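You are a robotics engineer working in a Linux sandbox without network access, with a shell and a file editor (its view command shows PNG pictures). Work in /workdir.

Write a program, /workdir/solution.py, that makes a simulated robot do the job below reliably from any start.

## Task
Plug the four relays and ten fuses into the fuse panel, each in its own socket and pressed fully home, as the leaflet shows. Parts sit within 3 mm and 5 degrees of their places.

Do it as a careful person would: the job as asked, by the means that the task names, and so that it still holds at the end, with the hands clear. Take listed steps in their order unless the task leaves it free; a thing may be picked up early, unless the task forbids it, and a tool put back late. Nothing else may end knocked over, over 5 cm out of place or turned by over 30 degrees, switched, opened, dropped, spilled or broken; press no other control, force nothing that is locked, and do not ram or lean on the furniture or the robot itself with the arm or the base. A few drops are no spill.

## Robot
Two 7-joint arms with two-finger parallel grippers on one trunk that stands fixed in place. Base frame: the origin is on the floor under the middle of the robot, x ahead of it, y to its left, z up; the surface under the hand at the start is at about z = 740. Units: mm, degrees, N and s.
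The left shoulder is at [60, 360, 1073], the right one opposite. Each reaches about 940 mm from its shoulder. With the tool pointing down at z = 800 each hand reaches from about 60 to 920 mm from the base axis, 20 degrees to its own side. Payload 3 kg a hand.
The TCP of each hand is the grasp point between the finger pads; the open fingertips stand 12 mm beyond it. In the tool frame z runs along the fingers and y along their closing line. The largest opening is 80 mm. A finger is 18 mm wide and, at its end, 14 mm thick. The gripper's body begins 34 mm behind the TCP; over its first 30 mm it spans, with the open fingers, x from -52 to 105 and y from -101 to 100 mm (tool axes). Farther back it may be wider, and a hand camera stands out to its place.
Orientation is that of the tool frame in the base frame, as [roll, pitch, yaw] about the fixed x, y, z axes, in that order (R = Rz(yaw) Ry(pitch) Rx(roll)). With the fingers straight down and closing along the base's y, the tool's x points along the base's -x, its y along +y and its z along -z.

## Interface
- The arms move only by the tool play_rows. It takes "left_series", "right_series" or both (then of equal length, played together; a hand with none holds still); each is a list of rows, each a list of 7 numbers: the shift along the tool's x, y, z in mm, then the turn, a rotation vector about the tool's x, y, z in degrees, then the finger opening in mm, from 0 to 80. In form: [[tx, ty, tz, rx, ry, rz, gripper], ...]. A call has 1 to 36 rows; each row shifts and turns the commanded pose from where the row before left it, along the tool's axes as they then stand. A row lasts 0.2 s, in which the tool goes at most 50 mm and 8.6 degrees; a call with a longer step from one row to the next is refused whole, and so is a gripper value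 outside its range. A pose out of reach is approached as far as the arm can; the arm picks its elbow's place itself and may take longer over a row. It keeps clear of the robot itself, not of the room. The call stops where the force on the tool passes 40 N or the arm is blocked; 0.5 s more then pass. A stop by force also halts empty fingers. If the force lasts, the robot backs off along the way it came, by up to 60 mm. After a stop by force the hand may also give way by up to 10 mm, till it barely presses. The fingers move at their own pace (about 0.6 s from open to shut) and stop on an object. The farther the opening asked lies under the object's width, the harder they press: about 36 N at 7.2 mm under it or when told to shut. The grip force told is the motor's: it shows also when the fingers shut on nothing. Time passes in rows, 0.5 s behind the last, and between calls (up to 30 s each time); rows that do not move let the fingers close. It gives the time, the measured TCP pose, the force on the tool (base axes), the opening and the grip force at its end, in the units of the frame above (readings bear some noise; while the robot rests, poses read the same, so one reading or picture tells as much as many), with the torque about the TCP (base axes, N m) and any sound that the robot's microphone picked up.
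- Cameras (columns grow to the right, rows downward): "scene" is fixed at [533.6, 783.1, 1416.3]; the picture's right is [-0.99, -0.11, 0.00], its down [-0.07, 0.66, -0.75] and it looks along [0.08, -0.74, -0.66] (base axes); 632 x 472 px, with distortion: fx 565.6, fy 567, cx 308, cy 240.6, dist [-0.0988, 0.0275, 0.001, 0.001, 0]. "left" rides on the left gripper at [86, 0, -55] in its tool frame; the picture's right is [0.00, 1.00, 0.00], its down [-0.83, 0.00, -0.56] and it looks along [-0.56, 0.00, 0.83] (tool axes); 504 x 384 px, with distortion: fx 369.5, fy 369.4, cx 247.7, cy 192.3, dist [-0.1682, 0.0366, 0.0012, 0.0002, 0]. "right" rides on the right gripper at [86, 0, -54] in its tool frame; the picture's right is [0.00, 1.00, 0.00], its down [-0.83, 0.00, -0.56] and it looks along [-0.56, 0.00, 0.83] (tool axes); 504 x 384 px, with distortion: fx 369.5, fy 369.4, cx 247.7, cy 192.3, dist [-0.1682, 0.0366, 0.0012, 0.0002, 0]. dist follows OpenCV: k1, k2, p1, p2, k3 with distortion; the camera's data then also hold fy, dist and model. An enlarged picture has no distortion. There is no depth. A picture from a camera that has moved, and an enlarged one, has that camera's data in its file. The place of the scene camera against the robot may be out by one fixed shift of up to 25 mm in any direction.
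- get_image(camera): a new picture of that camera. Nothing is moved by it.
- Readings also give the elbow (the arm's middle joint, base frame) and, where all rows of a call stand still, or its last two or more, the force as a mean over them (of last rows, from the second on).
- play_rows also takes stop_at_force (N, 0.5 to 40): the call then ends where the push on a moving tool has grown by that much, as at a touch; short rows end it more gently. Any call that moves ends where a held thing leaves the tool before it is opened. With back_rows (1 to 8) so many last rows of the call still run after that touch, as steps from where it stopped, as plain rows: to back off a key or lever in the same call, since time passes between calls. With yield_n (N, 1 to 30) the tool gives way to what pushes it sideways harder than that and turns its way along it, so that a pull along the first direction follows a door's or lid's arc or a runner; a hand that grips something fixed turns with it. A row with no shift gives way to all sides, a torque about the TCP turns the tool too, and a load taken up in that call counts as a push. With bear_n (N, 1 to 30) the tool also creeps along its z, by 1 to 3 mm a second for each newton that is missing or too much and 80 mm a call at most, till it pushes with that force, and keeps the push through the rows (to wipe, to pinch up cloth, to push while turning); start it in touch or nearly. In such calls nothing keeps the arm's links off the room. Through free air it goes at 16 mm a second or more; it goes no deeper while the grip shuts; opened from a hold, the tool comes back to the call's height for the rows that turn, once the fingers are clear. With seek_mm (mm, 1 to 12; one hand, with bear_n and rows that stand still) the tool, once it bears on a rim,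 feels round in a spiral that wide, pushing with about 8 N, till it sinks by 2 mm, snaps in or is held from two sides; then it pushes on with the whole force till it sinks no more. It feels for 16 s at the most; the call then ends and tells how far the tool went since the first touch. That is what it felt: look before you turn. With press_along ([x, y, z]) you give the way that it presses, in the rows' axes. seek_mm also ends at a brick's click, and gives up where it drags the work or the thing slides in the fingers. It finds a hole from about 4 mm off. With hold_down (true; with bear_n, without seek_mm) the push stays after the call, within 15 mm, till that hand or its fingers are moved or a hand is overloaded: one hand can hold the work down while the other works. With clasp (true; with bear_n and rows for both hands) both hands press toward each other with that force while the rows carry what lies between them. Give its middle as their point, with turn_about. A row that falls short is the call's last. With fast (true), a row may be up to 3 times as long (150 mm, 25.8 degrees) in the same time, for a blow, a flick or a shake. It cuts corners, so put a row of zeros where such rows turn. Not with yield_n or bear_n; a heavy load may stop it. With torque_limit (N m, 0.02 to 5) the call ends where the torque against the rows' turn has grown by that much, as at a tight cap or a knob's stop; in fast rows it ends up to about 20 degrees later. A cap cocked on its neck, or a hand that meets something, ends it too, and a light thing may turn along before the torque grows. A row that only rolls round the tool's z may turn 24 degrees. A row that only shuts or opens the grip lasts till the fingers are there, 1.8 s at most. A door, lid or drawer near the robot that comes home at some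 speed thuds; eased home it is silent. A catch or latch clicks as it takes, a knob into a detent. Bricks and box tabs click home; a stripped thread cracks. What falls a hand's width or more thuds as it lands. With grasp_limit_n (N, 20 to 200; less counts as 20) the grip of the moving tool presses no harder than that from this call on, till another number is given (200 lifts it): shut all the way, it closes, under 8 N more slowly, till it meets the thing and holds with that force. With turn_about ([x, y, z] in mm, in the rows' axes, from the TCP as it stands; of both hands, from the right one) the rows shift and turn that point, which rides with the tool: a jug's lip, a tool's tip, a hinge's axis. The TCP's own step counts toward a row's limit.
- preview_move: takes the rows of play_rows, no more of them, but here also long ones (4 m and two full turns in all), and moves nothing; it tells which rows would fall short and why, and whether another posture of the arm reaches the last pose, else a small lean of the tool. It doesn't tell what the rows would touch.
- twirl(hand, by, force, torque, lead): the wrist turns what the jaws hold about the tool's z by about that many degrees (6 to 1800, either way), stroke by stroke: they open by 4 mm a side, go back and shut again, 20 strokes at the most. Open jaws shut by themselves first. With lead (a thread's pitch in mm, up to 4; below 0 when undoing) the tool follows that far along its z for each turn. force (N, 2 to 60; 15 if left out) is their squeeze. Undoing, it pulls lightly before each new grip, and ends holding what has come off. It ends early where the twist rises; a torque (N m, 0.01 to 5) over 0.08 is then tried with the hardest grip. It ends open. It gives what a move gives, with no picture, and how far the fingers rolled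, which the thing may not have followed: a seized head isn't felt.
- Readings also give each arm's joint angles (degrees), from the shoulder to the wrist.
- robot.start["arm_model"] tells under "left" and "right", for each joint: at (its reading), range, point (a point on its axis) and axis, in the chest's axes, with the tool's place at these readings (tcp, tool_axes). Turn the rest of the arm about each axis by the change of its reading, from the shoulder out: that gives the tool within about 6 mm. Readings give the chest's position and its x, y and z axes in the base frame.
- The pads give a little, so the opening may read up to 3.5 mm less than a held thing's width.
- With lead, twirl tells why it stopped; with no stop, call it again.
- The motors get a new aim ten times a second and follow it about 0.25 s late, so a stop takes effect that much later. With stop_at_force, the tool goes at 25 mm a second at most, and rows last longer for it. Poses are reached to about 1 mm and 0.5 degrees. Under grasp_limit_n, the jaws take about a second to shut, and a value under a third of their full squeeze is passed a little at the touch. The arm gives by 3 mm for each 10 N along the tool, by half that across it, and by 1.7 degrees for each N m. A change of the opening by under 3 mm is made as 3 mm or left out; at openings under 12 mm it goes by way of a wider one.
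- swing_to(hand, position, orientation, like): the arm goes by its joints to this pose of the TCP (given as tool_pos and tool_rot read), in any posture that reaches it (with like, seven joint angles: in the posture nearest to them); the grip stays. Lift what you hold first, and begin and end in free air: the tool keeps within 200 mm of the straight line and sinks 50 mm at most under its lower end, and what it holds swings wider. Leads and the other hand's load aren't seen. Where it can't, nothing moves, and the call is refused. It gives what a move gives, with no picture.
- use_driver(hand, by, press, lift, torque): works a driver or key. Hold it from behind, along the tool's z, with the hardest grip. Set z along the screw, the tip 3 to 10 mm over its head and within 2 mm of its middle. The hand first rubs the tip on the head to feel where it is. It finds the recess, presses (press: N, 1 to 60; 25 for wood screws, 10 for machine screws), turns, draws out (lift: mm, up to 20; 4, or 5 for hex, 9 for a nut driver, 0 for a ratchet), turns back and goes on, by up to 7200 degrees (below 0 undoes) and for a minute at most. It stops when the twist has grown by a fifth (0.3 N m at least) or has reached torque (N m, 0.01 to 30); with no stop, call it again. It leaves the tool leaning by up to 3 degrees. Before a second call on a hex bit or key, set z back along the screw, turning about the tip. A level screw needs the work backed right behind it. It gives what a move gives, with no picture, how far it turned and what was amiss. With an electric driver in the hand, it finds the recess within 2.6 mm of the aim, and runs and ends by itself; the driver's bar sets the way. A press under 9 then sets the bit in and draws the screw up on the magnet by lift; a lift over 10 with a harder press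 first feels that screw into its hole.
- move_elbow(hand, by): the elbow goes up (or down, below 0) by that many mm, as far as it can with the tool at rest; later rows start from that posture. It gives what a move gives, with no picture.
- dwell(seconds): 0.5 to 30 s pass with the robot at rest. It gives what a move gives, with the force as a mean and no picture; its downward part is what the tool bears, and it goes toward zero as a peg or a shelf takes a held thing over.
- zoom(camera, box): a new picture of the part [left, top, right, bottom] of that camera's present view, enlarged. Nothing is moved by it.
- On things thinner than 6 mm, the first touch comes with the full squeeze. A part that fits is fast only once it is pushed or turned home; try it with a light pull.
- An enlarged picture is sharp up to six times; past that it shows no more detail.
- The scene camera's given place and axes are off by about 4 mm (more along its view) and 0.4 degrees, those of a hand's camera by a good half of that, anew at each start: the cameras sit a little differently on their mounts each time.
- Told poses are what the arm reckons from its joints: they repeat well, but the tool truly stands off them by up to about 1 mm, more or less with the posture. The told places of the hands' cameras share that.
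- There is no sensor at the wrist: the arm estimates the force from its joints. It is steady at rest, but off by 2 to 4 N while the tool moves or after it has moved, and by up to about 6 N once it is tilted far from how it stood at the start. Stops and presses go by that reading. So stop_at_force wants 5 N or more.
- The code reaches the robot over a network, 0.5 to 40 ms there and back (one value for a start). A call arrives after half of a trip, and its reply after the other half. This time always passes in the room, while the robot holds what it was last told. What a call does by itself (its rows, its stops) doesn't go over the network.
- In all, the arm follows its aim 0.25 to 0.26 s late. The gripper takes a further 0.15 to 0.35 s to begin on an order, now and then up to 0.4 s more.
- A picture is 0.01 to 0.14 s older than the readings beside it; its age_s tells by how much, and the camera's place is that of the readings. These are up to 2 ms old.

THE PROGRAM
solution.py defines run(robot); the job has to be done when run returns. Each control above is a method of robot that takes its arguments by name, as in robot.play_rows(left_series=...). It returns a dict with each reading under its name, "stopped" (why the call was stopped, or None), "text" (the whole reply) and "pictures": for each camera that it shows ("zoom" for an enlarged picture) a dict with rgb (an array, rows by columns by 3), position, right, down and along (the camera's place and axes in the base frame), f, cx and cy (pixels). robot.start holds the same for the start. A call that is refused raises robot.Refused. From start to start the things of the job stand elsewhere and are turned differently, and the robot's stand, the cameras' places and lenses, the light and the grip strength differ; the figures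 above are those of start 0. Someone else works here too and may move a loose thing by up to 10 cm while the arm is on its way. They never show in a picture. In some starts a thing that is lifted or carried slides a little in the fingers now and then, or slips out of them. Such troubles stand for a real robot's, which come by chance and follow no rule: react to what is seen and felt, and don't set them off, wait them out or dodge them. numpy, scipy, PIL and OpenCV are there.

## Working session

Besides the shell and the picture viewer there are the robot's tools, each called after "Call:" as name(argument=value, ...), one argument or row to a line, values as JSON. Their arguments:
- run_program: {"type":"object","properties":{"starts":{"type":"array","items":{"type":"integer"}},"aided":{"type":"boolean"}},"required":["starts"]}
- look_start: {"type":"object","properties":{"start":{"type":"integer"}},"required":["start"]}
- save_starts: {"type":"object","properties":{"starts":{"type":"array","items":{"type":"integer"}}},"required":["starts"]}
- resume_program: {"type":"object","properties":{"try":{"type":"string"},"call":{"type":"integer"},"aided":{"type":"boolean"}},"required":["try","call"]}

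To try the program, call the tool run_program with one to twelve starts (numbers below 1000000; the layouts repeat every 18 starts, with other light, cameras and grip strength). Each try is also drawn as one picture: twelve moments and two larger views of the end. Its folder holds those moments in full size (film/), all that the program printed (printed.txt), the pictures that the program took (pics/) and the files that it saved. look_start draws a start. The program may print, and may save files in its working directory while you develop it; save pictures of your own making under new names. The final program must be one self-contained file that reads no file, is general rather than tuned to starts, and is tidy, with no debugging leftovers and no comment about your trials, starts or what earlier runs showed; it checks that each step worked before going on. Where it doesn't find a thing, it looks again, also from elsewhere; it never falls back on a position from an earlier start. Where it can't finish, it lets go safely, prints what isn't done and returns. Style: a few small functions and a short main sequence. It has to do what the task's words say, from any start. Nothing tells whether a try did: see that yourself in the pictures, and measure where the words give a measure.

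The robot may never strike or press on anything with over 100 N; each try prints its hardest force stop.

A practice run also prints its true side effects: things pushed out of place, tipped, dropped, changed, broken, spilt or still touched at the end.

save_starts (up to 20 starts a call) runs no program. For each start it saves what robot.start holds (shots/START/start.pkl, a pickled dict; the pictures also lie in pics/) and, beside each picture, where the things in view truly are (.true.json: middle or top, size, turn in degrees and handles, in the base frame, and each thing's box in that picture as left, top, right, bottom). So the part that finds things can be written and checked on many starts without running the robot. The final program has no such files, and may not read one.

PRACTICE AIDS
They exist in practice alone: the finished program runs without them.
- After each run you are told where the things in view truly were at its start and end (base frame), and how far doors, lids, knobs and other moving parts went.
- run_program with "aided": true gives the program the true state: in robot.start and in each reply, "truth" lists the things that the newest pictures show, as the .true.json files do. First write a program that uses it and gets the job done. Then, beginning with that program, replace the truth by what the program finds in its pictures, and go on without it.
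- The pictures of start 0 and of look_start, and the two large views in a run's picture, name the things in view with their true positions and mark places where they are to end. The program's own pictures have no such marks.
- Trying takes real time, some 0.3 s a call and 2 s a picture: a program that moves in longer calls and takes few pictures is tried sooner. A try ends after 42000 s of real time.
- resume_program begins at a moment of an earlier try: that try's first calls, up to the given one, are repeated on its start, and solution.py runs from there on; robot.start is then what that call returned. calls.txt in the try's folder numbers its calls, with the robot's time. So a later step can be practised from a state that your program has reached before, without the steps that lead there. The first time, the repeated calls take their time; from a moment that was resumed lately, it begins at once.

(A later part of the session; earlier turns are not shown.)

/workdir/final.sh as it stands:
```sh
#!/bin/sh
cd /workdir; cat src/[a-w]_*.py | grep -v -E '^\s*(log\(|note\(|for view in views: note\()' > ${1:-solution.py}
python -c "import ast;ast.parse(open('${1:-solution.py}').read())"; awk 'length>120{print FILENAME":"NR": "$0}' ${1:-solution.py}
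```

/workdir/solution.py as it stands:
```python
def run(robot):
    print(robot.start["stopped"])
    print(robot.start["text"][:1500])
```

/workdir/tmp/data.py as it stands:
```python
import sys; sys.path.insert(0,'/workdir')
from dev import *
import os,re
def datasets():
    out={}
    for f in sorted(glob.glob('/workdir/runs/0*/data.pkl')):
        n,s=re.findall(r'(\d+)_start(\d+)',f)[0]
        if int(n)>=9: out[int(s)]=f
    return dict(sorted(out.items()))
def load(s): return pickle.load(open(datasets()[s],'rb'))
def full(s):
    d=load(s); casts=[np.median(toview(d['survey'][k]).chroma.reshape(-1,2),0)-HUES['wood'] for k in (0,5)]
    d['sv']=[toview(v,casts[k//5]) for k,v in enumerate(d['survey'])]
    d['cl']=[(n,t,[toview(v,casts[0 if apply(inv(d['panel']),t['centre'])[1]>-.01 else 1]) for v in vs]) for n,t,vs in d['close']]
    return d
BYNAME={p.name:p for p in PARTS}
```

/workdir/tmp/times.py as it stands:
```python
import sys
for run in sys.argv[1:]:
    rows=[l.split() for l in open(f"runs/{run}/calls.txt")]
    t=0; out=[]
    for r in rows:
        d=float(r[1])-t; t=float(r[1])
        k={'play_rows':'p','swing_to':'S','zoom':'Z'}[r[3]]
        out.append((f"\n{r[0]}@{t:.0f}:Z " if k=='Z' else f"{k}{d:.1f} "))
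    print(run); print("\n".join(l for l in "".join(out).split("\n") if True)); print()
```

```bash
cd /workdir && python tmp/times.py 040_start9011 | awk -F@ '$1>=700' | cut -c1-400
```

```text
S1.4 S2.2 
700@1314:Z p3.1 p1.3 p0.8 p1.1 p1.3 S1.4 S2.3 S2.2 S1.0 p1.5 p1.9 
712@1331:Z p1.8 p0.7 p0.7 p0.7 p0.7 p0.8 p0.7 p0.7 p0.7 p0.7 p0.7 p0.7 p0.8 p0.7 p0.7 p0.7 p0.7 p1.3 p1.4 p1.1 p1.1 p0.9 p2.6 p0.7 p0.7 p0.7 p0.7 p0.7 p0.8 p0.7 p0.7 p0.7 p0.7 p0.7 p0.8 p0.7 p0.7 p3.5 p16.4 S3.2 S1.1 p2.1 p1.7 p7.4 p0.9 S2.3 
759@1402:Z S3.7 
761@1405:Z S14.5 p1.3 
764@1421:Z p2.9 p1.1 p1.1 p1.5 S1.9 S4.8 p1.8 p1.6 p1.4 p1.1 S3.2 S3.5 
777@1447:Z S3.5 
779@1451:Z S8.2 p0.9 
782@1460:Z p3.1 p1.3 p0.7 p1.0 p1.3 S1.1 S2.0 p1.7 p2.3 p1.4 p1.1 S3.9 S2.4 S2.2 p1.2 
798@1486:Z p3.1 p1.4 p0.7 p1.1 p1.3 S1.4 S2.3 S2.3 S1.0 p1.5 p2.0 
810@1505:Z p1.7 p0.8 p0.7 p0.7 p0.7 p0.7 p0.8 p0.7 p0.7 p0.7 p0.7 p0.7 p0.8 p0.7 p0.7 p0.7 p1.3 p1.4 p1.2 p1.1 p1.0 p2.6 p0.7 p0.7 p0.7 p0.7 p0.7 p0.8 p0.7 p0.7 p0.7 p0.7 p0.7 p0.8 p0.7 p0.7 p3.5 S3.3 p1.1 
850@1544:Z p3.1 p1.3 p0.7 p1.1 p1.3 S3.5 p1.7 p2.1 p1.1 p1.1 S2.2 S3.7 p1.2 
864@1568:Z p3.2 p1.3 p0.7 p1.1 p1.3 S4.2 S1.0 p1.5 p1.8 
874@1584:Z p1.7 p0.7 p0.8 p0.7 p0.7 p0.7 p0.7 p0.7 p0.8 p0.7 p0.7 p0.7 p0.7 p0.8 p0.7 p0.7 p1.3 p1.1 p1.1 p1.1 p1.0 p2.6 p0.7 p0.7 p0.7 p0.7 p0.7 p0.8 p0.7 p0.7 p0.7 p0.7 p0.7 p0.7 p0.8 p0.7 p3.5 p13.7 S1.1 S2.8 p2.1 p1.7 p3.9 p1.0 S1.9 S3.7 
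921@1650:Z S3.5 
923@1654:Z S8.2 p1.3 
926@1663:Z p2.9 p1.4 p0.7 p1.1 p1.3 S1.9 S1.4 p1.7 p1.5 p1.6 p1.1 S2.5 S3.7 p1.2 
941@1687:Z p2.9 p1.4 p0.7 p0.9 p1.3 S4.2 S1.0 p1.5 p1.9 
951@1703:Z p1.8 p0.7 p0.7 p0.7 p0.7 p0.7 p0.7 p0.8 p0.7 p0.7 p0.7 p0.7 p0.8 p0.7 p0.7 p0.7 p1.3 p1.1 p1.1 S3.0 S2.5 p1.1 
974@1725:Z p3.1 p1.3 p0.7 p1.3 p1.4 S5.0 S1.0 p1.7 p1.9 p1.4 p1.1 S2.4 S3.7 p1.2 
989@1753:Z p1.3 S3.7 
992@1758:Z S2.8 
994@1760:Z S17.7 S2.2 S1.9 p0.8 
999@1783:Z p3.2 p1.3 p0.7 p1.1 p1.3 S3.2 p1.7 p1.8 p1.3 p1.2 S5.0 S2.3 S2.4 p0.7 
1014@1810:Z p3.0 p1.3 p0.7 p1.1 p1.4 S4.2 S0.9 p1.6 p1.6 
1024@1826:Z p1.7 p0.7 p0.7 p0.8 p0.7 p0.7 p0.7 p0.7 p0.7 p0.7 p0.8 p0.7 p0.7 p0.7 p0.7 p0.7 p0.7 p1.6 p1.1 p1.1 p1.1 p1.1 p2.5 p0.7 p0.7 p0.7 p0.7 p0.8 p0.7 p0.7 p0.7 p0.7 p0.7 p0.8 p0.7 p0.7 p3.3 S3.0 S3.4 
1064@1867:Z S3.7 S0.8 
```

Call:
resume_program(
  try="040_start9011",
  call=1066,
)

```text
start 9011: the program ran to its end; ended at 1879 s after 0 calls; force stops 0; side effects: none; picture: runs/054_start9011/film.png
truly, at the start (base frame, mm): black relay middle [612.0, 105.0, 754.0], turned 8.0 degrees; green relay middle [588.0, 8.0, 754.0], turned -42.0 degrees; grey relay middle [867.0, 418.0, 754.0], turned -164.0 degrees; yellow relay middle [827.0, 239.0, 754.0], turned 65.0 degrees; blue maxi fuse middle [878.0, -214.0, 744.0], turned -152.0 degrees; orange maxi fuse middle [780.0, -117.0, 744.0], turned -163.0 degrees; green maxi fuse middle [823.0, 73.0, 749.0], turned 0.0 degrees; red maxi fuse middle [543.0, -75.0, 744.0], turned -122.0 degrees; yellow blade fuse middle [600.0, -247.0, 743.0], turned -57.0 degrees; red blade fuse middle [770.0, -368.0, 743.0], turned 133.0 degrees; green blade fuse middle [819.0, -29.0, 745.0], turned 4.0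 degrees; brown blade fuse middle [819.0, -337.0, 743.0], turned 82.0 degrees; blue blade fuse middle [862.0, -95.0, 743.0], turned -45.0 degrees; purple blade fuse middle [813.0, -191.0, 743.0], turned 133.0 degrees; fuse holder middle [735.0, -225.0, 749.0], turned -90.0 degrees; relay holder middle [735.0, 305.0, 749.0], turned -90.0 degrees
truly, at the end (base frame, mm): 
None
time: 1879.1
left_tool_pos: [454.4, 422.5, 1116.3]
left_tool_rot: [-179.8, 0.1, 179.8]
left_contact_force: [0.2, -0.4, 0.7]
left_wrist_torque: [0.05, 0.08, 0.01]
left_grip_width: 24.0
left_grip_force: 0.2
left_joint angles: [-8.1, -28.0, -0.8, 140.0, -0.2, 68.0, -9.0]
left_elbow: [-15.1, 350.0, 1391.2]
right_tool_pos: [454.5, -422.5, 1116.7]
right_tool_rot: [179.9, -0.1, 179.9]
right_contact_force: [-0.3, -2.8, -0.5]
right_wrist_torque: [0.29, 0.38, -0.02]
right_grip_width: 0.0
right_grip_force: 19.6
right_joint angles: [-7.5, -27.9, -1.3, 139.9, -0.6, 68.2, -8.3]
right_elbow: [-14.9, -351.9, 1391.0]
chest position: [0.0, 0.0, 1073.0]
chest axes: [[1.0, 0.0, 0.0], [0.0, 1.0, 0.0], [0.0, 0.0, 1.0]]
```

```bash
cd /workdir && ./final.sh && cmp solution.py tmp/final_v5.py && echo restored; cat runs/041_start9019/printed.txt; python tmp/times.py 041_start9019 | awk -F@ '$1<=330' | grep -v "^[0-9]*@[0-9]*:Z S[0-9.]* $" | cut -c1-200; for d in runs/*_start*; do s=${d##*start}; if [ $((s % 18)) -eq 1 ]; then echo "$d: $(tail -n 3 $d/printed.txt 2>/dev/null | tr '\n' '|' | cut -c1-200)"; fi; done
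```

```text
restored
black relay: no hand gets at it
black relay: no hand gets at it
black relay: no hand gets at it
black relay: no hand gets at it
black relay: no hand gets at it
green blade fuse: stopped (right hand): the held thing left the tool; the commanded pose is now the measured one; trying again
black relay: no hand gets at it
Not done: black relay
041_start9019
3@4:Z S2.9 p1.3 p3.3 p1.4 S2.0 
13@20:Z 
24@38:Z S3.1 S2.9 p1.6 p3.0 p1.5 S1.9 
35@57:Z 
56@88:Z S3.0 S2.5 
67@105:Z S20.6 S1.7 
108@242:Z S6.2 S3.7 
125@305:Z p21.4 S3.3 p2.1 p1.8 p7.1 p1.0 S2.3 
143@370:Z S10.9 S3.6 
148@389:Z S31.8 p1.1 
151@422:Z p3.1 p1.1 p1.2 p1.3 S1.4 S2.5 p1.8 p1.5 p1.2 p1.1 S2.7 
163@441:Z S6.0 S4.0 p1.3 
167@452:Z p2.9 p0.9 p1.2 p1.3 S1.4 S2.4 S2.4 S1.0 p1.5 p1.8 
178@469:Z p1.6 p0.7 p0.8 p0.7 p0.8 p0.7 p0.7 p0.8 p0.7 p0.8 p0.7 p0.8 p0.7 p0.8 p0.7 p0.7 p0.8 p0.7 p0.8 p1.5 p1.2 p1.1 S4.4 S2.0 p1.3 
204@496:Z p3.1 p1.2 p1.1 p1.4 S1.2 S3.9 p1.8 p2.1 p1.5 p1.1 S2.2 
216@516:Z S4.3 S4.5 S1.0 p1.3 
221@527:Z p3.2 p0.9 p1.1 p1.4 S1.4 S2.4 S2.4 S1.0 p1.5 p1.8 
232@544:Z p1.7 p0.7 p0.8 p0.7 p0.8 p0.7 p0.8 p0.7 p0.7 p0.8 p0.7 p0.8 p0.7 p0.8 p0.7 p0.8 p0.7 p0.8 p0.7 p1.5 p1.4 p1.1 S4.0 S1.6 p1.2 
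258@570:Z p3.1 p0.9 p1.2 p1.5 S1.2 S3.0 p1.7 p2.3 p1.1 p1.3 S3.2 
270@591:Z S7.0 S1.0 p1.3 
274@600:Z p3.0 p1.0 p1.1 p1.4 S1.3 S2.4 S2.5 S0.9 p1.6 p1.9 
285@617:Z p1.7 p0.8 p0.7 p0.8 p0.7 p0.7 p0.8 p0.7 p0.8 p0.7 p0.8 p0.7 p0.7 p0.8 p0.7 p0.8 p0.7 p0.8 p0.7 p1.5 p1.5 p1.2 S2.7 
311@647:Z S10.6 p1.3 
314@658:Z p3.1 p1.4 p0.7 p1.2 p1.3 S1.2 S2.7 p1.8 p2.1 p1.4 p1.2 S2.8 S3.9 S1.1 p1.2 
330@686:Z p3.0 p1.4 p0.7 p1.2 p1.3 S1.6 S2.3 S2.4 S1.0 p1.5 p1.9 

runs/002_start1: 
runs/010_start1: black relay [230.5  282.06 -36.49] out of reach|touch True [655.3 -29.7 802.2] [-0.4 -1.   0.7]|cal [ 0.79  0.03 -0.45 -0.01  0.03 -0.  ] [686.26  -1.88 790.19  -0.03  -0.02   0.15]|
runs/022_start109: undone ['black relay']|
runs/023_start127: undone []|
runs/030_start1999: undone []|
runs/031_start3007: All relays and fuses are home.|
runs/034_start5005: black relay: it is not well between the fingers; trying again|purple blade fuse: it is not where it was; trying again|All relays and fuses are home.|
runs/035_start7003: All relays and fuses are home.|
runs/037_start8029: All relays and fuses are home.|
runs/041_start9019: green blade fuse: stopped (right hand): the held thing left the tool; the commanded pose is now the measured one; trying again|black relay: no hand gets at it|Not done: black relay|
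```

View /workdir/runs/041_start9019/film.png

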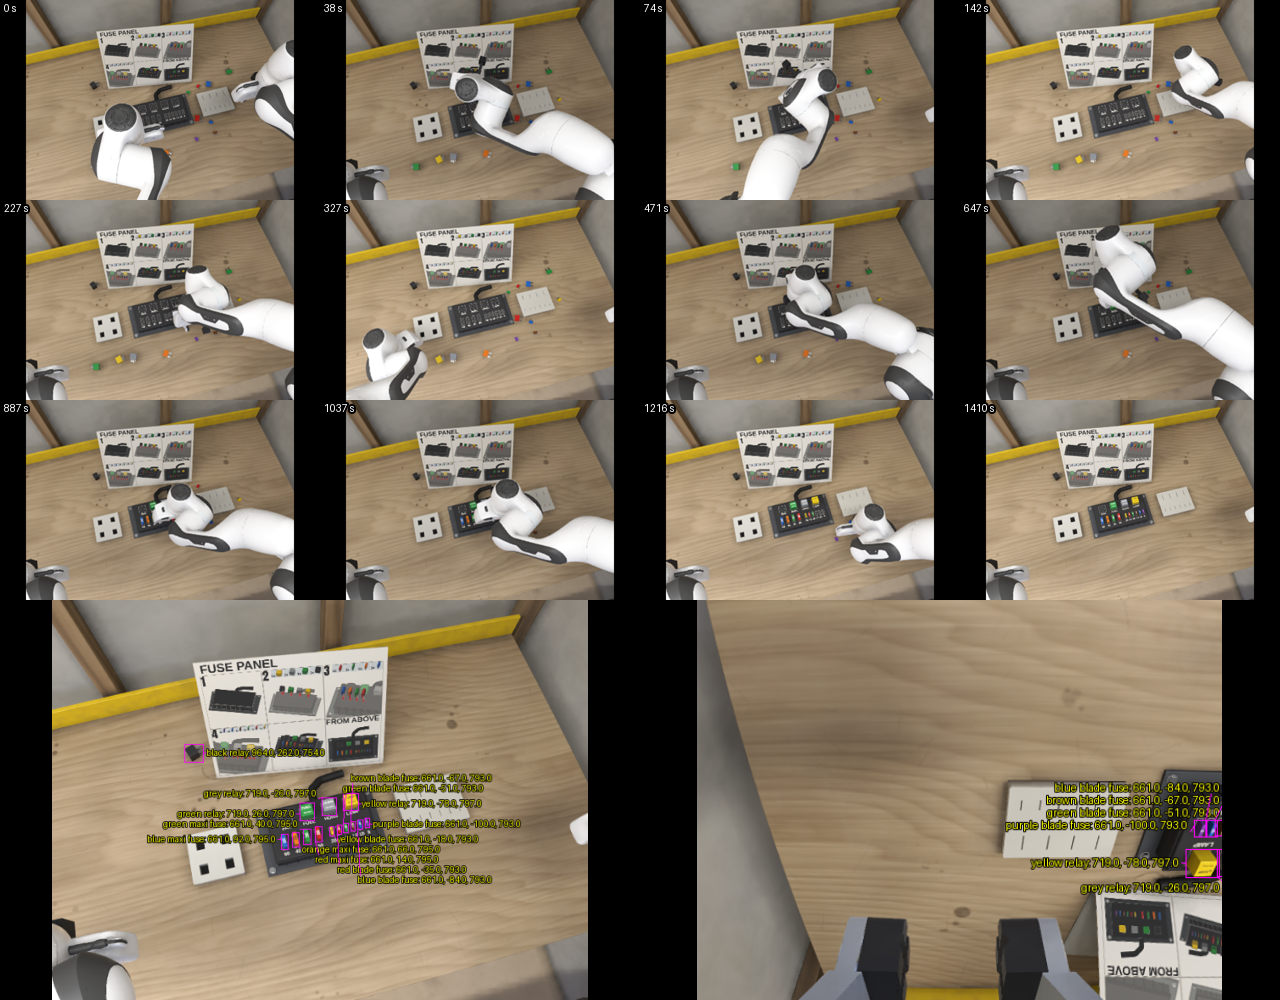

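```bash
cd /workdir && ls -d runs/042* ; cat > solution.py <<'E'
def run(robot):
    print(robot.start["stopped"])
    print(robot.start["text"][:600])
E
sed -n 122,134p runs/041_start9019/calls.txt
```

```text
122 300.0 s swing_to
123 300.0 s zoom
124 305.4 s swing_to
125 305.4 s zoom
126 326.8 s play_rows
127 330.1 s swing_to
128 332.2 s play_rows
129 334.0 s play_rows
130 341.1 s play_rows
131 342.1 s play_rows
132 344.4 s swing_to
133 344.5 s zoom
134 348.0 s swing_tols: cannot access 'runs/042*': No such file or directory
```

Call:
resume_program(
  try="041_start9019",
  call=127,
)

```text
start 9019: the program ran to its end; ended at 330 s after 0 calls; force stops 0; side effects: none; picture: runs/055_start9019/film.png
truly, at the start (base frame, mm): black relay middle [916.0, 283.0, 754.0], turned -68.0 degrees; green relay middle [519.0, 340.0, 754.0], turned 81.0 degrees; grey relay middle [518.0, 167.0, 754.0], turned 163.0 degrees; yellow relay middle [526.0, 224.0, 754.0], turned -73.0 degrees; blue maxi fuse middle [784.0, -281.0, 744.0], turned -110.0 degrees; orange maxi fuse middle [500.0, 16.0, 744.0], turned -128.0 degrees; green maxi fuse middle [833.0, -404.0, 744.0], turned 12.0 degrees; red maxi fuse middle [626.0, -171.0, 744.0], turned -113.0 degrees; yellow blade fuse middle [670.0, -398.0, 743.0], turned 22.0 degrees; red blade fuse middle [786.0, -224.0, 743.0], turned -137.0 degrees; green blade fuse middle [765.0, -162.0, 743.0], turned 129.0 degrees; brown blade fuse middle [537.0, -227.0, 743.0], turned 174.0 degrees; blue blade fuse middle [596.0, -226.0, 743.0], turned -35.0 degrees; purple blade fuse middle [533.0, -136.0, 743.0], turned -83.0 degrees; fuse holder middle [685.0, -275.0, 749.0], turned -90.0 degrees; relay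 holder middle [685.0, 255.0, 749.0], turned -90.0 degrees
truly, at the end (base frame, mm): black relay middle [916.0, 283.0, 754.0], turned -68.0 degrees; green relay middle [519.0, 340.0, 754.0], turned 81.0 degrees; grey relay middle [518.0, 167.0, 754.0], turned 163.0 degrees; yellow relay middle [526.0, 224.0, 754.0], turned -73.0 degrees; blue maxi fuse middle [784.0, -281.0, 744.0], turned -110.0 degrees; orange maxi fuse middle [500.0, 16.0, 744.0], turned -128.0 degrees; green maxi fuse middle [833.0, -404.0, 744.0], turned 12.0 degrees; red maxi fuse middle [626.0, -171.0, 744.0], turned -113.0 degrees; yellow blade fuse middle [670.0, -398.0, 743.0], turned 22.0 degrees; red blade fuse middle [786.0, -224.0, 743.0], turned -137.0 degrees; green blade fuse middle [765.0, -162.0, 743.0], turned 129.0 degrees; brown blade fuse middle [537.0, -227.0, 743.0], turned 174.0 degrees; blue blade fuse middle [596.0, -226.0, 743.0], turned -35.0 degrees; purple blade fuse middle [533.0, -136.0, 743.0], turned -83.0 degrees; relay holder middle [685.0, 255.0, 749.0], turned -90.0 degrees; leaflet middle [946.0, -3.0, 873.0], turned -98.0 degrees
None
time: 330.1
left_tool_pos: [909.4, 289.8, 823.0]
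left_tool_rot: [160.0, -0.2, 90.2]
left_contact_force: [1.6, -3.3, -0.5]
left_wrist_torque: [0.27, -0.03, 0.1]
left_grip_width: 0.0
left_grip_force: 28.4
left_joint angles: [6.1, 69.4, -2.2, 50.5, -0.1, 40.3, -84.1]
left_elbow: [382.9, 328.1, 1106.9]
right_tool_pos: [454.7, -422.4, 1116.8]
right_tool_rot: [-180.0, 0.1, -179.8]
right_contact_force: [-0.3, 1.9, -0.1]
right_wrist_torque: [-0.15, -0.14, -0.07]
right_grip_width: 79.9
right_grip_force: 0.1
right_joint angles: [-8.5, -28.1, -0.4, 140.0, -0.2, 67.9, -9.0]
right_elbow: [-15.1, -348.9, 13
```

Call:
resume_program(
  try="041_start9019",
  call=128,
)

```text
start 9019: the program ran to its end; ended at 332 s after 0 calls; force stops 0; side effects: none; picture: runs/056_start9019/film.png
truly, at the start (base frame, mm): black relay middle [916.0, 283.0, 754.0], turned -68.0 degrees; green relay middle [519.0, 340.0, 754.0], turned 81.0 degrees; grey relay middle [518.0, 167.0, 754.0], turned 163.0 degrees; yellow relay middle [526.0, 224.0, 754.0], turned -73.0 degrees; blue maxi fuse middle [784.0, -281.0, 744.0], turned -110.0 degrees; orange maxi fuse middle [500.0, 16.0, 744.0], turned -128.0 degrees; green maxi fuse middle [833.0, -404.0, 744.0], turned 12.0 degrees; red maxi fuse middle [626.0, -171.0, 744.0], turned -113.0 degrees; yellow blade fuse middle [670.0, -398.0, 743.0], turned 22.0 degrees; red blade fuse middle [786.0, -224.0, 743.0], turned -137.0 degrees; green blade fuse middle [765.0, -162.0, 743.0], turned 129.0 degrees; brown blade fuse middle [537.0, -227.0, 743.0], turned 174.0 degrees; blue blade fuse middle [596.0, -226.0, 743.0], turned -35.0 degrees; purple blade fuse middle [533.0, -136.0, 743.0], turned -83.0 degrees; fuse holder middle [685.0, -275.0, 749.0], turned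 -90.0 degrees; relay holder middle [685.0, 255.0, 749.0], turned -90.0 degrees
truly, at the end (base frame, mm): black relay middle [964.0, 262.0, 754.0], turned -68.0 degrees; green relay middle [519.0, 340.0, 754.0], turned 81.0 degrees; grey relay middle [518.0, 167.0, 754.0], turned 163.0 degrees; yellow relay middle [526.0, 224.0, 754.0], turned -73.0 degrees; blue maxi fuse middle [784.0, -281.0, 744.0], turned -110.0 degrees; orange maxi fuse middle [500.0, 16.0, 744.0], turned -128.0 degrees; green maxi fuse middle [833.0, -404.0, 744.0], turned 12.0 degrees; red maxi fuse middle [626.0, -171.0, 744.0], turned -113.0 degrees; yellow blade fuse middle [670.0, -398.0, 743.0], turned 22.0 degrees; red blade fuse middle [786.0, -224.0, 743.0], turned -137.0 degrees; green blade fuse middle [765.0, -162.0, 743.0], turned 129.0 degrees; brown blade fuse middle [537.0, -227.0, 743.0], turned 174.0 degrees; blue blade fuse middle [596.0, -226.0, 743.0], turned -35.0 degrees; purple blade fuse middle [533.0, -136.0, 743.0], turned -83.0 degrees; relay holder middle [685.0, 255.0, 749.0], turned -90.0 degrees; leaflet middle [946.0, -3.0, 873.0], turned -98.0 degrees
None
time: 332.2
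left_tool_pos: [909.3, 289.5, 784.5]
left_tool_rot: [160.0, -0.2, 90.1]
left_contact_force: [2.6, -3.0, 1.3]
left_wrist_torque: [0.15, 0.28, 0.17]
left_grip_width: 0.0
left_grip_force: 28.4
left_joint angles: [6.0, 75.1, -2.0, 45.6, -0.4, 39.3, -83.9]
left_elbow: [384.9, 329.1, 1073.9]
right_tool_pos: [454.6, -422.3, 1116.9]
right_tool_rot: [-180.0, 0.1, -179.8]
right_contact_force: [-0.5, 1.8, -0.1]
right_wrist_torque: [-0.14, -0.15, -0.06]
right_grip_width: 79.9
right_grip_force: 0.1
right_joint angles: [-8.5, -28.1, -0.4, 140.0, -0.2, 67.9, -9.0]
right_elbow: [-15.1, -348.9, 139
```

Call:
resume_program(
  try="041_start9019",
  call=129,
)

```text
start 9019: the program ran to its end; ended at 334 s after 0 calls; force stops 0; side effects: none; picture: runs/057_start9019/film.png
truly, at the start (base frame, mm): black relay middle [916.0, 283.0, 754.0], turned -68.0 degrees; green relay middle [519.0, 340.0, 754.0], turned 81.0 degrees; grey relay middle [518.0, 167.0, 754.0], turned 163.0 degrees; yellow relay middle [526.0, 224.0, 754.0], turned -73.0 degrees; blue maxi fuse middle [784.0, -281.0, 744.0], turned -110.0 degrees; orange maxi fuse middle [500.0, 16.0, 744.0], turned -128.0 degrees; green maxi fuse middle [833.0, -404.0, 744.0], turned 12.0 degrees; red maxi fuse middle [626.0, -171.0, 744.0], turned -113.0 degrees; yellow blade fuse middle [670.0, -398.0, 743.0], turned 22.0 degrees; red blade fuse middle [786.0, -224.0, 743.0], turned -137.0 degrees; green blade fuse middle [765.0, -162.0, 743.0], turned 129.0 degrees; brown blade fuse middle [537.0, -227.0, 743.0], turned 174.0 degrees; blue blade fuse middle [596.0, -226.0, 743.0], turned -35.0 degrees; purple blade fuse middle [533.0, -136.0, 743.0], turned -83.0 degrees; fuse holder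 middle [685.0, -275.0, 749.0], turned -90.0 degrees; relay holder middle [685.0, 255.0, 749.0], turned -90.0 degrees
truly, at the end (base frame, mm): black relay middle [964.0, 262.0, 754.0], turned -68.0 degrees; green relay middle [519.0, 340.0, 754.0], turned 81.0 degrees; grey relay middle [518.0, 167.0, 754.0], turned 163.0 degrees; yellow relay middle [526.0, 224.0, 754.0], turned -73.0 degrees; blue maxi fuse middle [784.0, -281.0, 744.0], turned -110.0 degrees; orange maxi fuse middle [500.0, 16.0, 744.0], turned -128.0 degrees; green maxi fuse middle [833.0, -404.0, 744.0], turned 12.0 degrees; red maxi fuse middle [626.0, -171.0, 744.0], turned -113.0 degrees; yellow blade fuse middle [670.0, -398.0, 743.0], turned 22.0 degrees; red blade fuse middle [786.0, -224.0, 743.0], turned -137.0 degrees; green blade fuse middle [765.0, -162.0, 743.0], turned 129.0 degrees; brown blade fuse middle [537.0, -227.0, 743.0], turned 174.0 degrees; blue blade fuse middle [596.0, -226.0, 743.0], turned -35.0 degrees; purple blade fuse middle [533.0, -136.0, 743.0], turned -83.0 degrees; relay holder middle [685.0, 255.0, 749.0], turned -90.0 degrees; leaflet middle [946.0, -3.0, 873.0], turned -98.0 degrees
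None
time: 334.0
left_tool_pos: [909.0, 289.4, 774.1]
left_tool_rot: [160.0, -0.2, 90.1]
left_contact_force: [1.6, -3.4, 1.2]
left_wrist_torque: [0.19, 0.18, 0.23]
left_grip_width: 0.0
left_grip_force: 28.4
left_joint angles: [5.9, 76.8, -2.0, 44.0, -0.4, 39.2, -83.8]
left_elbow: [384.9, 329.1, 1064.9]
right_tool_pos: [454.7, -422.3, 1116.9]
right_tool_rot: [-180.0, 0.1, -179.8]
right_contact_force: [-0.4, 1.9, -0.1]
right_wrist_torque: [-0.14, -0.15, -0.05]
right_grip_width: 79.9
right_grip_force: 0.1
right_joint angles: [-8.5, -28.1, -0.4, 140.0, -0.2, 67.9, -9.0]
right_elbow: [-15.1, -348.9, 139
```

Call:
resume_program(
  try="041_start9019",
  call=132,
)

```text
start 9019: the program ran to its end; ended at 344 s after 0 calls; force stops 0; side effects: none; picture: runs/058_start9019/film.png
truly, at the start (base frame, mm): black relay middle [916.0, 283.0, 754.0], turned -68.0 degrees; green relay middle [519.0, 340.0, 754.0], turned 81.0 degrees; grey relay middle [518.0, 167.0, 754.0], turned 163.0 degrees; yellow relay middle [526.0, 224.0, 754.0], turned -73.0 degrees; blue maxi fuse middle [784.0, -281.0, 744.0], turned -110.0 degrees; orange maxi fuse middle [500.0, 16.0, 744.0], turned -128.0 degrees; green maxi fuse middle [833.0, -404.0, 744.0], turned 12.0 degrees; red maxi fuse middle [626.0, -171.0, 744.0], turned -113.0 degrees; yellow blade fuse middle [670.0, -398.0, 743.0], turned 22.0 degrees; red blade fuse middle [786.0, -224.0, 743.0], turned -137.0 degrees; green blade fuse middle [765.0, -162.0, 743.0], turned 129.0 degrees; brown blade fuse middle [537.0, -227.0, 743.0], turned 174.0 degrees; blue blade fuse middle [596.0, -226.0, 743.0], turned -35.0 degrees; purple blade fuse middle [533.0, -136.0, 743.0], turned -83.0 degrees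; fuse holder middle [685.0, -275.0, 749.0], turned -90.0 degrees; relay holder middle [685.0, 255.0, 749.0], turned -90.0 degrees
truly, at the end (base frame, mm): black relay middle [964.0, 262.0, 754.0], turned -68.0 degrees; green relay middle [519.0, 340.0, 754.0], turned 81.0 degrees; grey relay middle [518.0, 167.0, 754.0], turned 163.0 degrees; yellow relay middle [526.0, 224.0, 754.0], turned -73.0 degrees; blue maxi fuse middle [784.0, -281.0, 744.0], turned -110.0 degrees; orange maxi fuse middle [500.0, 16.0, 744.0], turned -128.0 degrees; green maxi fuse middle [833.0, -404.0, 744.0], turned 12.0 degrees; red maxi fuse middle [626.0, -171.0, 744.0], turned -113.0 degrees; yellow blade fuse middle [670.0, -398.0, 743.0], turned 22.0 degrees; red blade fuse middle [786.0, -224.0, 743.0], turned -137.0 degrees; green blade fuse middle [765.0, -162.0, 743.0], turned 129.0 degrees; brown blade fuse middle [537.0, -227.0, 743.0], turned 174.0 degrees; blue blade fuse middle [596.0, -226.0, 743.0], turned -35.0 degrees; purple blade fuse middle [533.0, -136.0, 743.0], turned -83.0 degrees; relay holder middle [685.0, 255.0, 749.0], turned -90.0 degrees; leaflet middle [946.0, -3.0, 873.0], turned -98.0 degrees
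None
time: 344.4
left_tool_pos: [802.9, 273.5, 842.5]
left_tool_rot: [179.9, -30.1, 29.8]
left_contact_force: [2.1, -1.2, -0.6]
left_wrist_torque: [-0.11, 0.23, 0.09]
left_grip_width: 0.0
left_grip_force: 28.4
left_joint angles: [14.5, 44.7, -8.8, 94.5, -36.2, 21.1, -109.0]
left_elbow: [333.9, 302.1, 1239.9]
right_tool_pos: [454.6, -422.4, 1116.9]
right_tool_rot: [-180.0, 0.1, -179.8]
right_contact_force: [0.0, 2.7, -0.9]
right_wrist_torque: [-0.11, -0.14, -0.06]
right_grip_width: 79.9
right_grip_force: 0.1
right_joint angles: [-8.5, -28.1, -0.4, 140.0, -0.2, 68.0, -9.0]
right_elbow: [-15.1, -348.9
```

```bash
cd /workdir && ./final.sh && cmp solution.py tmp/final_v5.py && echo restored; cat tmp/t60.py; echo ------; cat tmp/t61.py; echo -----; ls src; grep -n "def pressers" -A 22 src/*.py | head -60
```

```text
restored
from t11 import *
def sc(s=9019,like=None):
    class Rb: start=pickle.load(open(f'/workdir/shots/{s}/start.pkl','rb'))
    like=like if like is not None else next(k for k in T if k%18==s%18)
    arms=[Arm(Rb,'right'),Arm(Rb,'left')]
    for a in arms: a.joints=HOME.copy()
    return arms,T[like][0],fixed(like)
if __name__=='__main__':
    arms,panel,fx=sc(); a=arms[1]; print(a.chain.points[1],a.chain.low,a.chain.high)
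    part=BYNAME['black relay']
    for x,y in ((916,283),(940,272),(964,262),(964,330)):
      for r in (0,1):
        pose=shift(x,y,740)@turn(z=-68)@lying(part.shape)[r]
        mid=apply(pose,part.shape.middle); print('AT',mid,norm(mid-a.chain.points[1]),pose[:3,2], 'leaflet gap',gap(mid,fx[-4:-2]))
        pl=plan_way(arms,part,pose,panel,fx,[]); print(' plan',pl and (pl.arm.hand,np.degrees(np.arccos(-pl.tool[2,2]))))
        for op in (0,80):
            t,d=pressers(a,np.r_[mid[:2],768],op,fx); t2,d2=pressers(a,np.r_[mid[:2],768],op,[]); print(' pressers',op,len(t),len(t2))
        try: arm,op,tool,way=plan_drag(arms,part.shape,pose,fx,[]); print(' drag',op,untwist(tool),np.degrees(np.arccos(-tool[2,2])),way)
        except Lost as e: print(' ',e)
    # greatest reach of the model
    rng=np.random.default_rng(0); J=rng.uniform(a.chain.low+3,a.chain.high-3,(200000,7)); J[:,3]=a.chain.low[3]+3+rng.uniform(0,30,len(J))
    tools=a.chain.forward(J)[2]
    for off in ((0,0,0),(0,0,12),(0,47,12)):
        p=tools[:,:3,3]+tools[:,:3,:3]@off; d=norm(p-a.chain.points[1],axis=1); k=d.argmax(); print(off,d[k],J[k])
------
from t60 import *
def cases(n=3000):
    rng=np.random.default_rng(1); out=[]; S={}
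    for s in T: S.setdefault(s%18,s)
    sh=np.array([[60,360,1073.],[60,-360,1073.]]); total=0
    for s in S.values():
        fx=fixed(s); P={n:settled(BYNAME[n].shape,p,fx) for ss,n,p in R if ss==s}
        small=[b for b in fx if b.half.max()<250]
        for name,p in P.items():
            shape=BYNAME[name].shape
            for k in range(24):
                a,r=rng.uniform(0,2*np.pi),rng.uniform(30,100)
                q=moved(p,[r*np.cos(a),r*np.sin(a),0])
                if np.abs(q[2,:3]).max()<0.99: q=shift(*apply(q,shape.middle)[:2],740)@turn(z=rng.uniform(0,360))@lying(shape)[0]
                q=shift(z=740-lowest(shape,q))@q; m=apply(q,shape.middle)
                if gap(m,small)<25: continue
                total+=1; d=norm(sh-m,axis=1).min()
                if d>905: out.append((s,name,q,d))
    return out,total
def job(c):
    s,name,q,d=c; arms,panel,fx=sc(s,s); part=BYNAME[name]; t=time.time()
    try: arm,op,tool,way=plan_drag(arms,part.shape,q,fx,[]); return True,time.time()-t
    except Lost: return plan_way(arms,part,q,panel,fx,[]) is not None,time.time()-t
if __name__=='__main__':
    C,total=cases(); print(len(C),total); res=Pool(2).map(job,C)
    ok=np.array([r[0] for r in res]); d=np.array([c[3] for c in C]); print('time',np.mean([r[1] for r in res]),max(r[1] for r in res))
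    for lo in range(905,1030,10):
        m=(d>=lo)&(d<lo+10); print(lo,m.sum(),ok[m].sum())
    print('fail share',(~ok).sum(),(~ok).sum()/total)
    for c,o in zip(C,ok):
        if not o and c[3]<965: print(c[0]%18,c[1],apply(c[2],BYNAME[c[1]].shape.middle).round(),round(c[3]),'leaflet',gap(apply(c[2],BYNAME[c[1]].shape.middle),fixed(c[0])[-4:-2]).round())
-----
a_geo.py
b_things.py
c_see.py
d_locate.py
f_arm.py
g_plan.py
h_bench.py
i_find.py
j_job.py
x_aided.py
x_cal.py
x_collect.py
x_comp.py
x_full.py
x_stick.py
src/g_plan.py:162:def pressers(arm, top, opening, boxes):
src/g_plan.py-163-    """The poses that the arm can reach with one fingertip on a point, and how little each is liked."""
src/g_plan.py-164-    leans = [np.eye(4)] + [turn(*turn(z=way)[:3, 0] * by) for way in range(0, 360, 45) for by in (6, 12, 20, 35)]
src/g_plan.py-165-    tools, dislike = [], []
src/g_plan.py-166-    for lean, yaw, side in itertools.product(leans, range(0, 360, 15), (-1, 1)):
src/g_plan.py-167-        tool = shift(*top) @ lean @ hand_pose((0, 0, 0), yaw, 0)
src/g_plan.py-168-        low = np.clip(-15 * tool[2, :2], -1, 1) * [8, 6]
src/g_plan.py-169-        for spot in [low] if low.any() else itertools.product((0, -6, 6), (0, -7, 4)):
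src/g_plan.py-170-            tools.append(tool @ shift(-spot[0], -spot[1] - side * (opening / 2 + 7), -12))
src/g_plan.py-171-            dislike.append(3 * norm(tool[2, :2]) + norm(spot) / 15)
src/g_plan.py-172-    tools = np.array(tools)
src/g_plan.py-173-    stretch = norm(tools[:, :3, 3] - 220 * tools[:, :3, 2] - arm.chain.points[1], axis=1)
src/g_plan.py-174-    blocked = room(tools, np.vstack([HAND, finger_balls(opening)]), near(boxes, top, 200)) < 1.5
src/g_plan.py-175-    dislike = np.where(blocked, np.inf, dislike + np.maximum(stretch - 780, 0) / 8)
src/g_plan.py-176-    best = np.argsort(dislike)[:120]
src/g_plan.py-177-    dislike = dislike[best] + arm.lead_ins(moved(tools[best], 45 * UP), tools[best], boxes)[1] / 2
src/g_plan.py-178-    return tools[best][np.isfinite(dislike)], dislike[np.isfinite(dislike)]
src/g_plan.py-179-
src/g_plan.py-180-
src/g_plan.py-181-def drag_ways(arm, shape, pose, boxes, shunned):
src/g_plan.py-182-    """The level ways along which a part might be drawn, with their costs, the cheapest first."""
src/g_plan.py-183-    middle, points = apply(pose, shape.middle), apply(pose, shape.edges[:, :3])
src/g_plan.py-184-    standing = [b for b in boxes if b.pose[2, 3] + np.abs(b.pose[2, :3]) @ b.half > points[:, 2].min() + 2]
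```

```bash
cd /workdir/tmp && cat t11.py | head -30; time python t60.py; time timeout 550 python t61.py
```

```text
import sys; sys.path.insert(0,'/workdir/tmp')
from data import *
from multiprocessing import Pool
R=pickle.load(open('/workdir/tmp/poses.pkl','rb')); T=pickle.load(open('/workdir/tmp/truths.pkl','rb'))
def fixed(s):
    panel,tr=T[s]; b=placed(panel,HOUSING+PLATE+TABLE+WALLS+CABLE)
    t=tr['leaflet']; b+=placed(shift(*t['centre'])@turn(z=t['yaw']+90)@shift(-96.5,0,-133),LEAFLET)
    for n,h in zip(('fuse holder','relay holder'),HOLDERS): t=tr[n]; b+=placed(shift(*t['centre'])@turn(z=t['yaw']+90)@shift(z=-9),[h])
    return b
def scene(s):
    class Rb: start=pickle.load(open(f'/workdir/shots/{s}/start.pkl','rb'))
    arms=[Arm(Rb,'right'),Arm(Rb,'left')]; panel=T[s][0]; fx=fixed(s)
    P={n:settled(BYNAME[n].shape,p,fx) for ss,n,p in R if ss==s}
    return arms,panel,fx,P
def play(arms,part,pose,panel,fx,boxes):
    t0=time.time(); txt=f'{part.name} {apply(inv(panel),apply(pose,part.shape.middle)).round()} up{pose[2,:3].round(1)}'; n=0; odd=False; sh=[]; ok=False
    bench=Bench.__new__(Bench); bench.panel,bench.fixed=panel,fx
    try:
        for n in range(7):
            pl=plan_way(arms,part,pose,panel,boxes,sh)
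            if pl is None:
                a,op,tool,way=plan_drag(arms,part.shape,pose,boxes,sh); sh.append(tool); pose=moved(pose,way); txt+=f' | drag {a.hand[0]}{op} {way[:2].round()} lean {np.degrees(np.arccos(-tool[2,2])):.0f}'; odd=True
                ax=np.abs(pose[2,:3]).argmax(); pose=turned(pose,part.shape.middle,np.degrees(np.cross(pose[:3,ax]*np.sign(pose[2,ax]),UP)))
                pose=shift(z=bench.ground(apply(pose,part.shape.middle))[2]-lowest(part.shape,pose))@pose
                continue
            if pl.arm is not arms[0]: arms.reverse()
            e=pl.goal@inv(pl.hold)
            txt+=f' | {pl.arm.hand[0]} w{pl.width:.0f} p{pl.play:.1f} lean {np.degrees(np.arccos(-pl.tool[2,2])):.0f}>{np.degrees(np.arccos(-e[2,2])):.0f}'
            odd|=abs(pl.width-part.shape.width)>.1 or pl.play!=4.5
            pose=pl.goal
[  60.2  360.  1073.3] [-164.  -99. -164.    6. -164.  -33. -209.] [164.  99. 164. 174. 164. 179. 119.]
AT [916.   283.   753.95] 916.6826400123435 [ 0.37 -0.93  0.  ] leaflet gap 61.84710280330093
 plan None
 pressers 0 87 115
 pressers 80 93 110
 drag 0 [910.96 283.   777.68 116.4  116.4   20.53] 20.00000000000001 [-80.   0.   0.]
AT [916.   283.   753.95] 916.6826400123435 [ 0.37 -0.93  0.  ] leaflet gap 61.84710280330093
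 plan None
 pressers 0 87 115
 pressers 80 93 110
 drag 0 [910.96 283.   777.68 116.4  116.4   20.53] 20.00000000000001 [-80.   0.   0.]
AT [940.   272.   753.95] 940.0938583460695 [ 0.37 -0.93  0.  ] leaflet gap 54.40626269134823
 plan None
 pressers 0 7 45
 pressers 80 11 75
 drag 0 [934.02 279.99 777.21 122.3   93.84  38.56] 34.999999999999986 [-69.28  40.     0.  ]
AT [940.   272.   753.95] 940.0938583460695 [ 0.37 -0.93  0.  ] leaflet gap 54.40626269134823
 plan None
 pressers 0 7 45
 pressers 80 11 75
 drag 0 [934.02 279.99 777.21 122.3   93.84  38.56] 34.999999999999986 [-69.28  40.     0.  ]
AT [964.   262.   753.95] 963.5573996913728 [ 0.37 -0.93  0.  ] leaflet gap 47.969432271016814
 plan None
 pressers 0 0 0
 pressers 80 0 17
  no hand gets at it
AT [964.   262.   753.95] 963.5573996913728 [ 0.37 -0.93  0.  ] leaflet gap 47.969432271016814
 plan None
 pressers 0 0 0
 pressers 80 0 17
  no hand gets at it
AT [964.   330.   753.95] 959.0301676694013 [ 0.37 -0.93  0.  ] leaflet gap 114.6967813658757
 plan None
 pressers 0 0 0
 pressers 80 4 22
  no hand gets at it
AT [964.   330.   753.95] 959.0301676694013 [ 0.37 -0.93  0.  ] leaflet gap 114.6967813658757
 plan None
 pressers 0 0 0
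 pressers 80 4 22
  no hand gets at it
(0, 0, 0) 944.3687858680694 [ -73.15   32.9   -37.07   25.88   -2.53   11.41 -136.93]
(0, 0, 12) 955.454752698018 [-119.66  -91.89  118.48   26.25   -0.69    9.17 -148.28]
(0, 47, 12) 976.4758554245946 [-137.17  -85.89  -76.73   27.57    2.91   17.62  -83.57]
144 3919
time 4.707945782277319 8.444230556488037
905 29 29
915 34 33
925 27 27
935 15 14
945 13 10
955 11 4
965 5 0
975 3 0
985 2 0
995 2 0
1005 3 0
1015 0 0
1025 0 0
fail share 27 0.006889512630773156
0 brown blade fuse [ 921. -183.  743.] 939 leaflet 30.0
1 black relay [970. 359. 754.] 964 leaflet 145.0
3 green maxi fuse [ 958. -311.  744.] 958 leaflet 44.0
3 green maxi fuse [ 946. -330.  744.] 945 leaflet 62.0
4 yellow relay [967. 303. 754.] 963 leaflet 136.0
4 yellow blade fuse [ 946. -318.  743.] 946 leaflet 48.0
11 grey relay [969. 413. 754.] 965 leaflet 133.0
11 blue maxi fuse [ 951. -226.  744.] 959 leaflet 71.0
13 green relay [960. 258. 754.] 960 leaflet 147.0
13 green blade fuse [847. -21. 743.] 919 leaflet 63.0
15 red maxi fuse [ 945. -233.  744.] 952 leaflet 42.0
17 orange maxi fuse [ 928. -110.  744.] 961 leaflet 56.0
real	1m29.320s
user	1m27.724s
sys	0m1.458s

real	6m7.947s
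user	11m2.309s
sys	0m5.425s
```

```bash
cd /workdir && grep -n "def plan_drag" -A 24 src/g_plan.py; cat tmp/data.py | head -20; cat build.sh final.sh; nproc
```

```text
194:def plan_drag(arms, shape, pose, boxes, shunned):
195-    """How to draw a part into the open with a fingertip on it: the arm, its opening, its pose, and the way."""
196-    middle, top = apply(pose, shape.middle), apply(pose, shape.edges[:, :3])[:, 2].max()
197-    arm, nearby = min(arms, key=lambda arm: norm(middle - arm.chain.points[1])), near(boxes, middle, 250)
198-    drags = []
199-    for opening in (0, 80):
200-        tools, dislike = pressers(arm, np.r_[middle[:2], top], opening, boxes)
201-        balls, found = np.vstack([HAND, finger_balls(opening)]), 0
202-        for cost, way in drag_ways(arm, shape, pose, nearby, shunned):
203-            free = np.min([room(moved(tools, way * t), balls, nearby) for t in np.linspace(0, 1, 5)], 0)
204-            totals = dislike + np.where(free > 1, 3 / np.maximum(free, 1), np.inf) + opening / 80
205-            if np.isfinite(totals).any():
206-                after, found = grasps(shape, moved(pose, way), boxes, (0,)), found + 1
207-                total = cost + totals.min() + min(after.costs[0] if after else 4, 4)
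208-                drags.append((total, opening, tools[totals.argmin()], way))
209-            if found == 4:
210-                break
211-    if not drags:
212-        raise Lost("no hand gets at it")
213-    return arm, *min(drags, key=lambda option: option[0])[1:]
import sys; sys.path.insert(0,'/workdir')
from dev import *
import os,re
def datasets():
    out={}
    for f in sorted(glob.glob('/workdir/runs/0*/data.pkl')):
        n,s=re.findall(r'(\d+)_start(\d+)',f)[0]
        if int(n)>=9: out[int(s)]=f
    return dict(sorted(out.items()))
def load(s): return pickle.load(open(datasets()[s],'rb'))
def full(s):
    d=load(s); casts=[np.median(toview(d['survey'][k]).chroma.reshape(-1,2),0)-HUES['wood'] for k in (0,5)]
    d['sv']=[toview(v,casts[k//5]) for k,v in enumerate(d['survey'])]
    d['cl']=[(n,t,[toview(v,casts[0 if apply(inv(d['panel']),t['centre'])[1]>-.01 else 1]) for v in vs]) for n,t,vs in d['close']]
    return d
BYNAME={p.name:p for p in PARTS}
#!/bin/sh
cd /workdir; cat src/[a-w]_*.py src/x_$1.py > solution.py; python -m pyflakes solution.py 2>/dev/null || python -c "import ast;ast.parse(open('solution.py').read())"
#!/bin/sh
cd /workdir; cat src/[a-w]_*.py | grep -v -E '^\s*(log\(|note\(|for view in views: note\()' > ${1:-solution.py}
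python -c "import ast;ast.parse(open('${1:-solution.py}').read())"; awk 'length>120{print FILENAME":"NR": "$0}' ${1:-solution.py}
2
```

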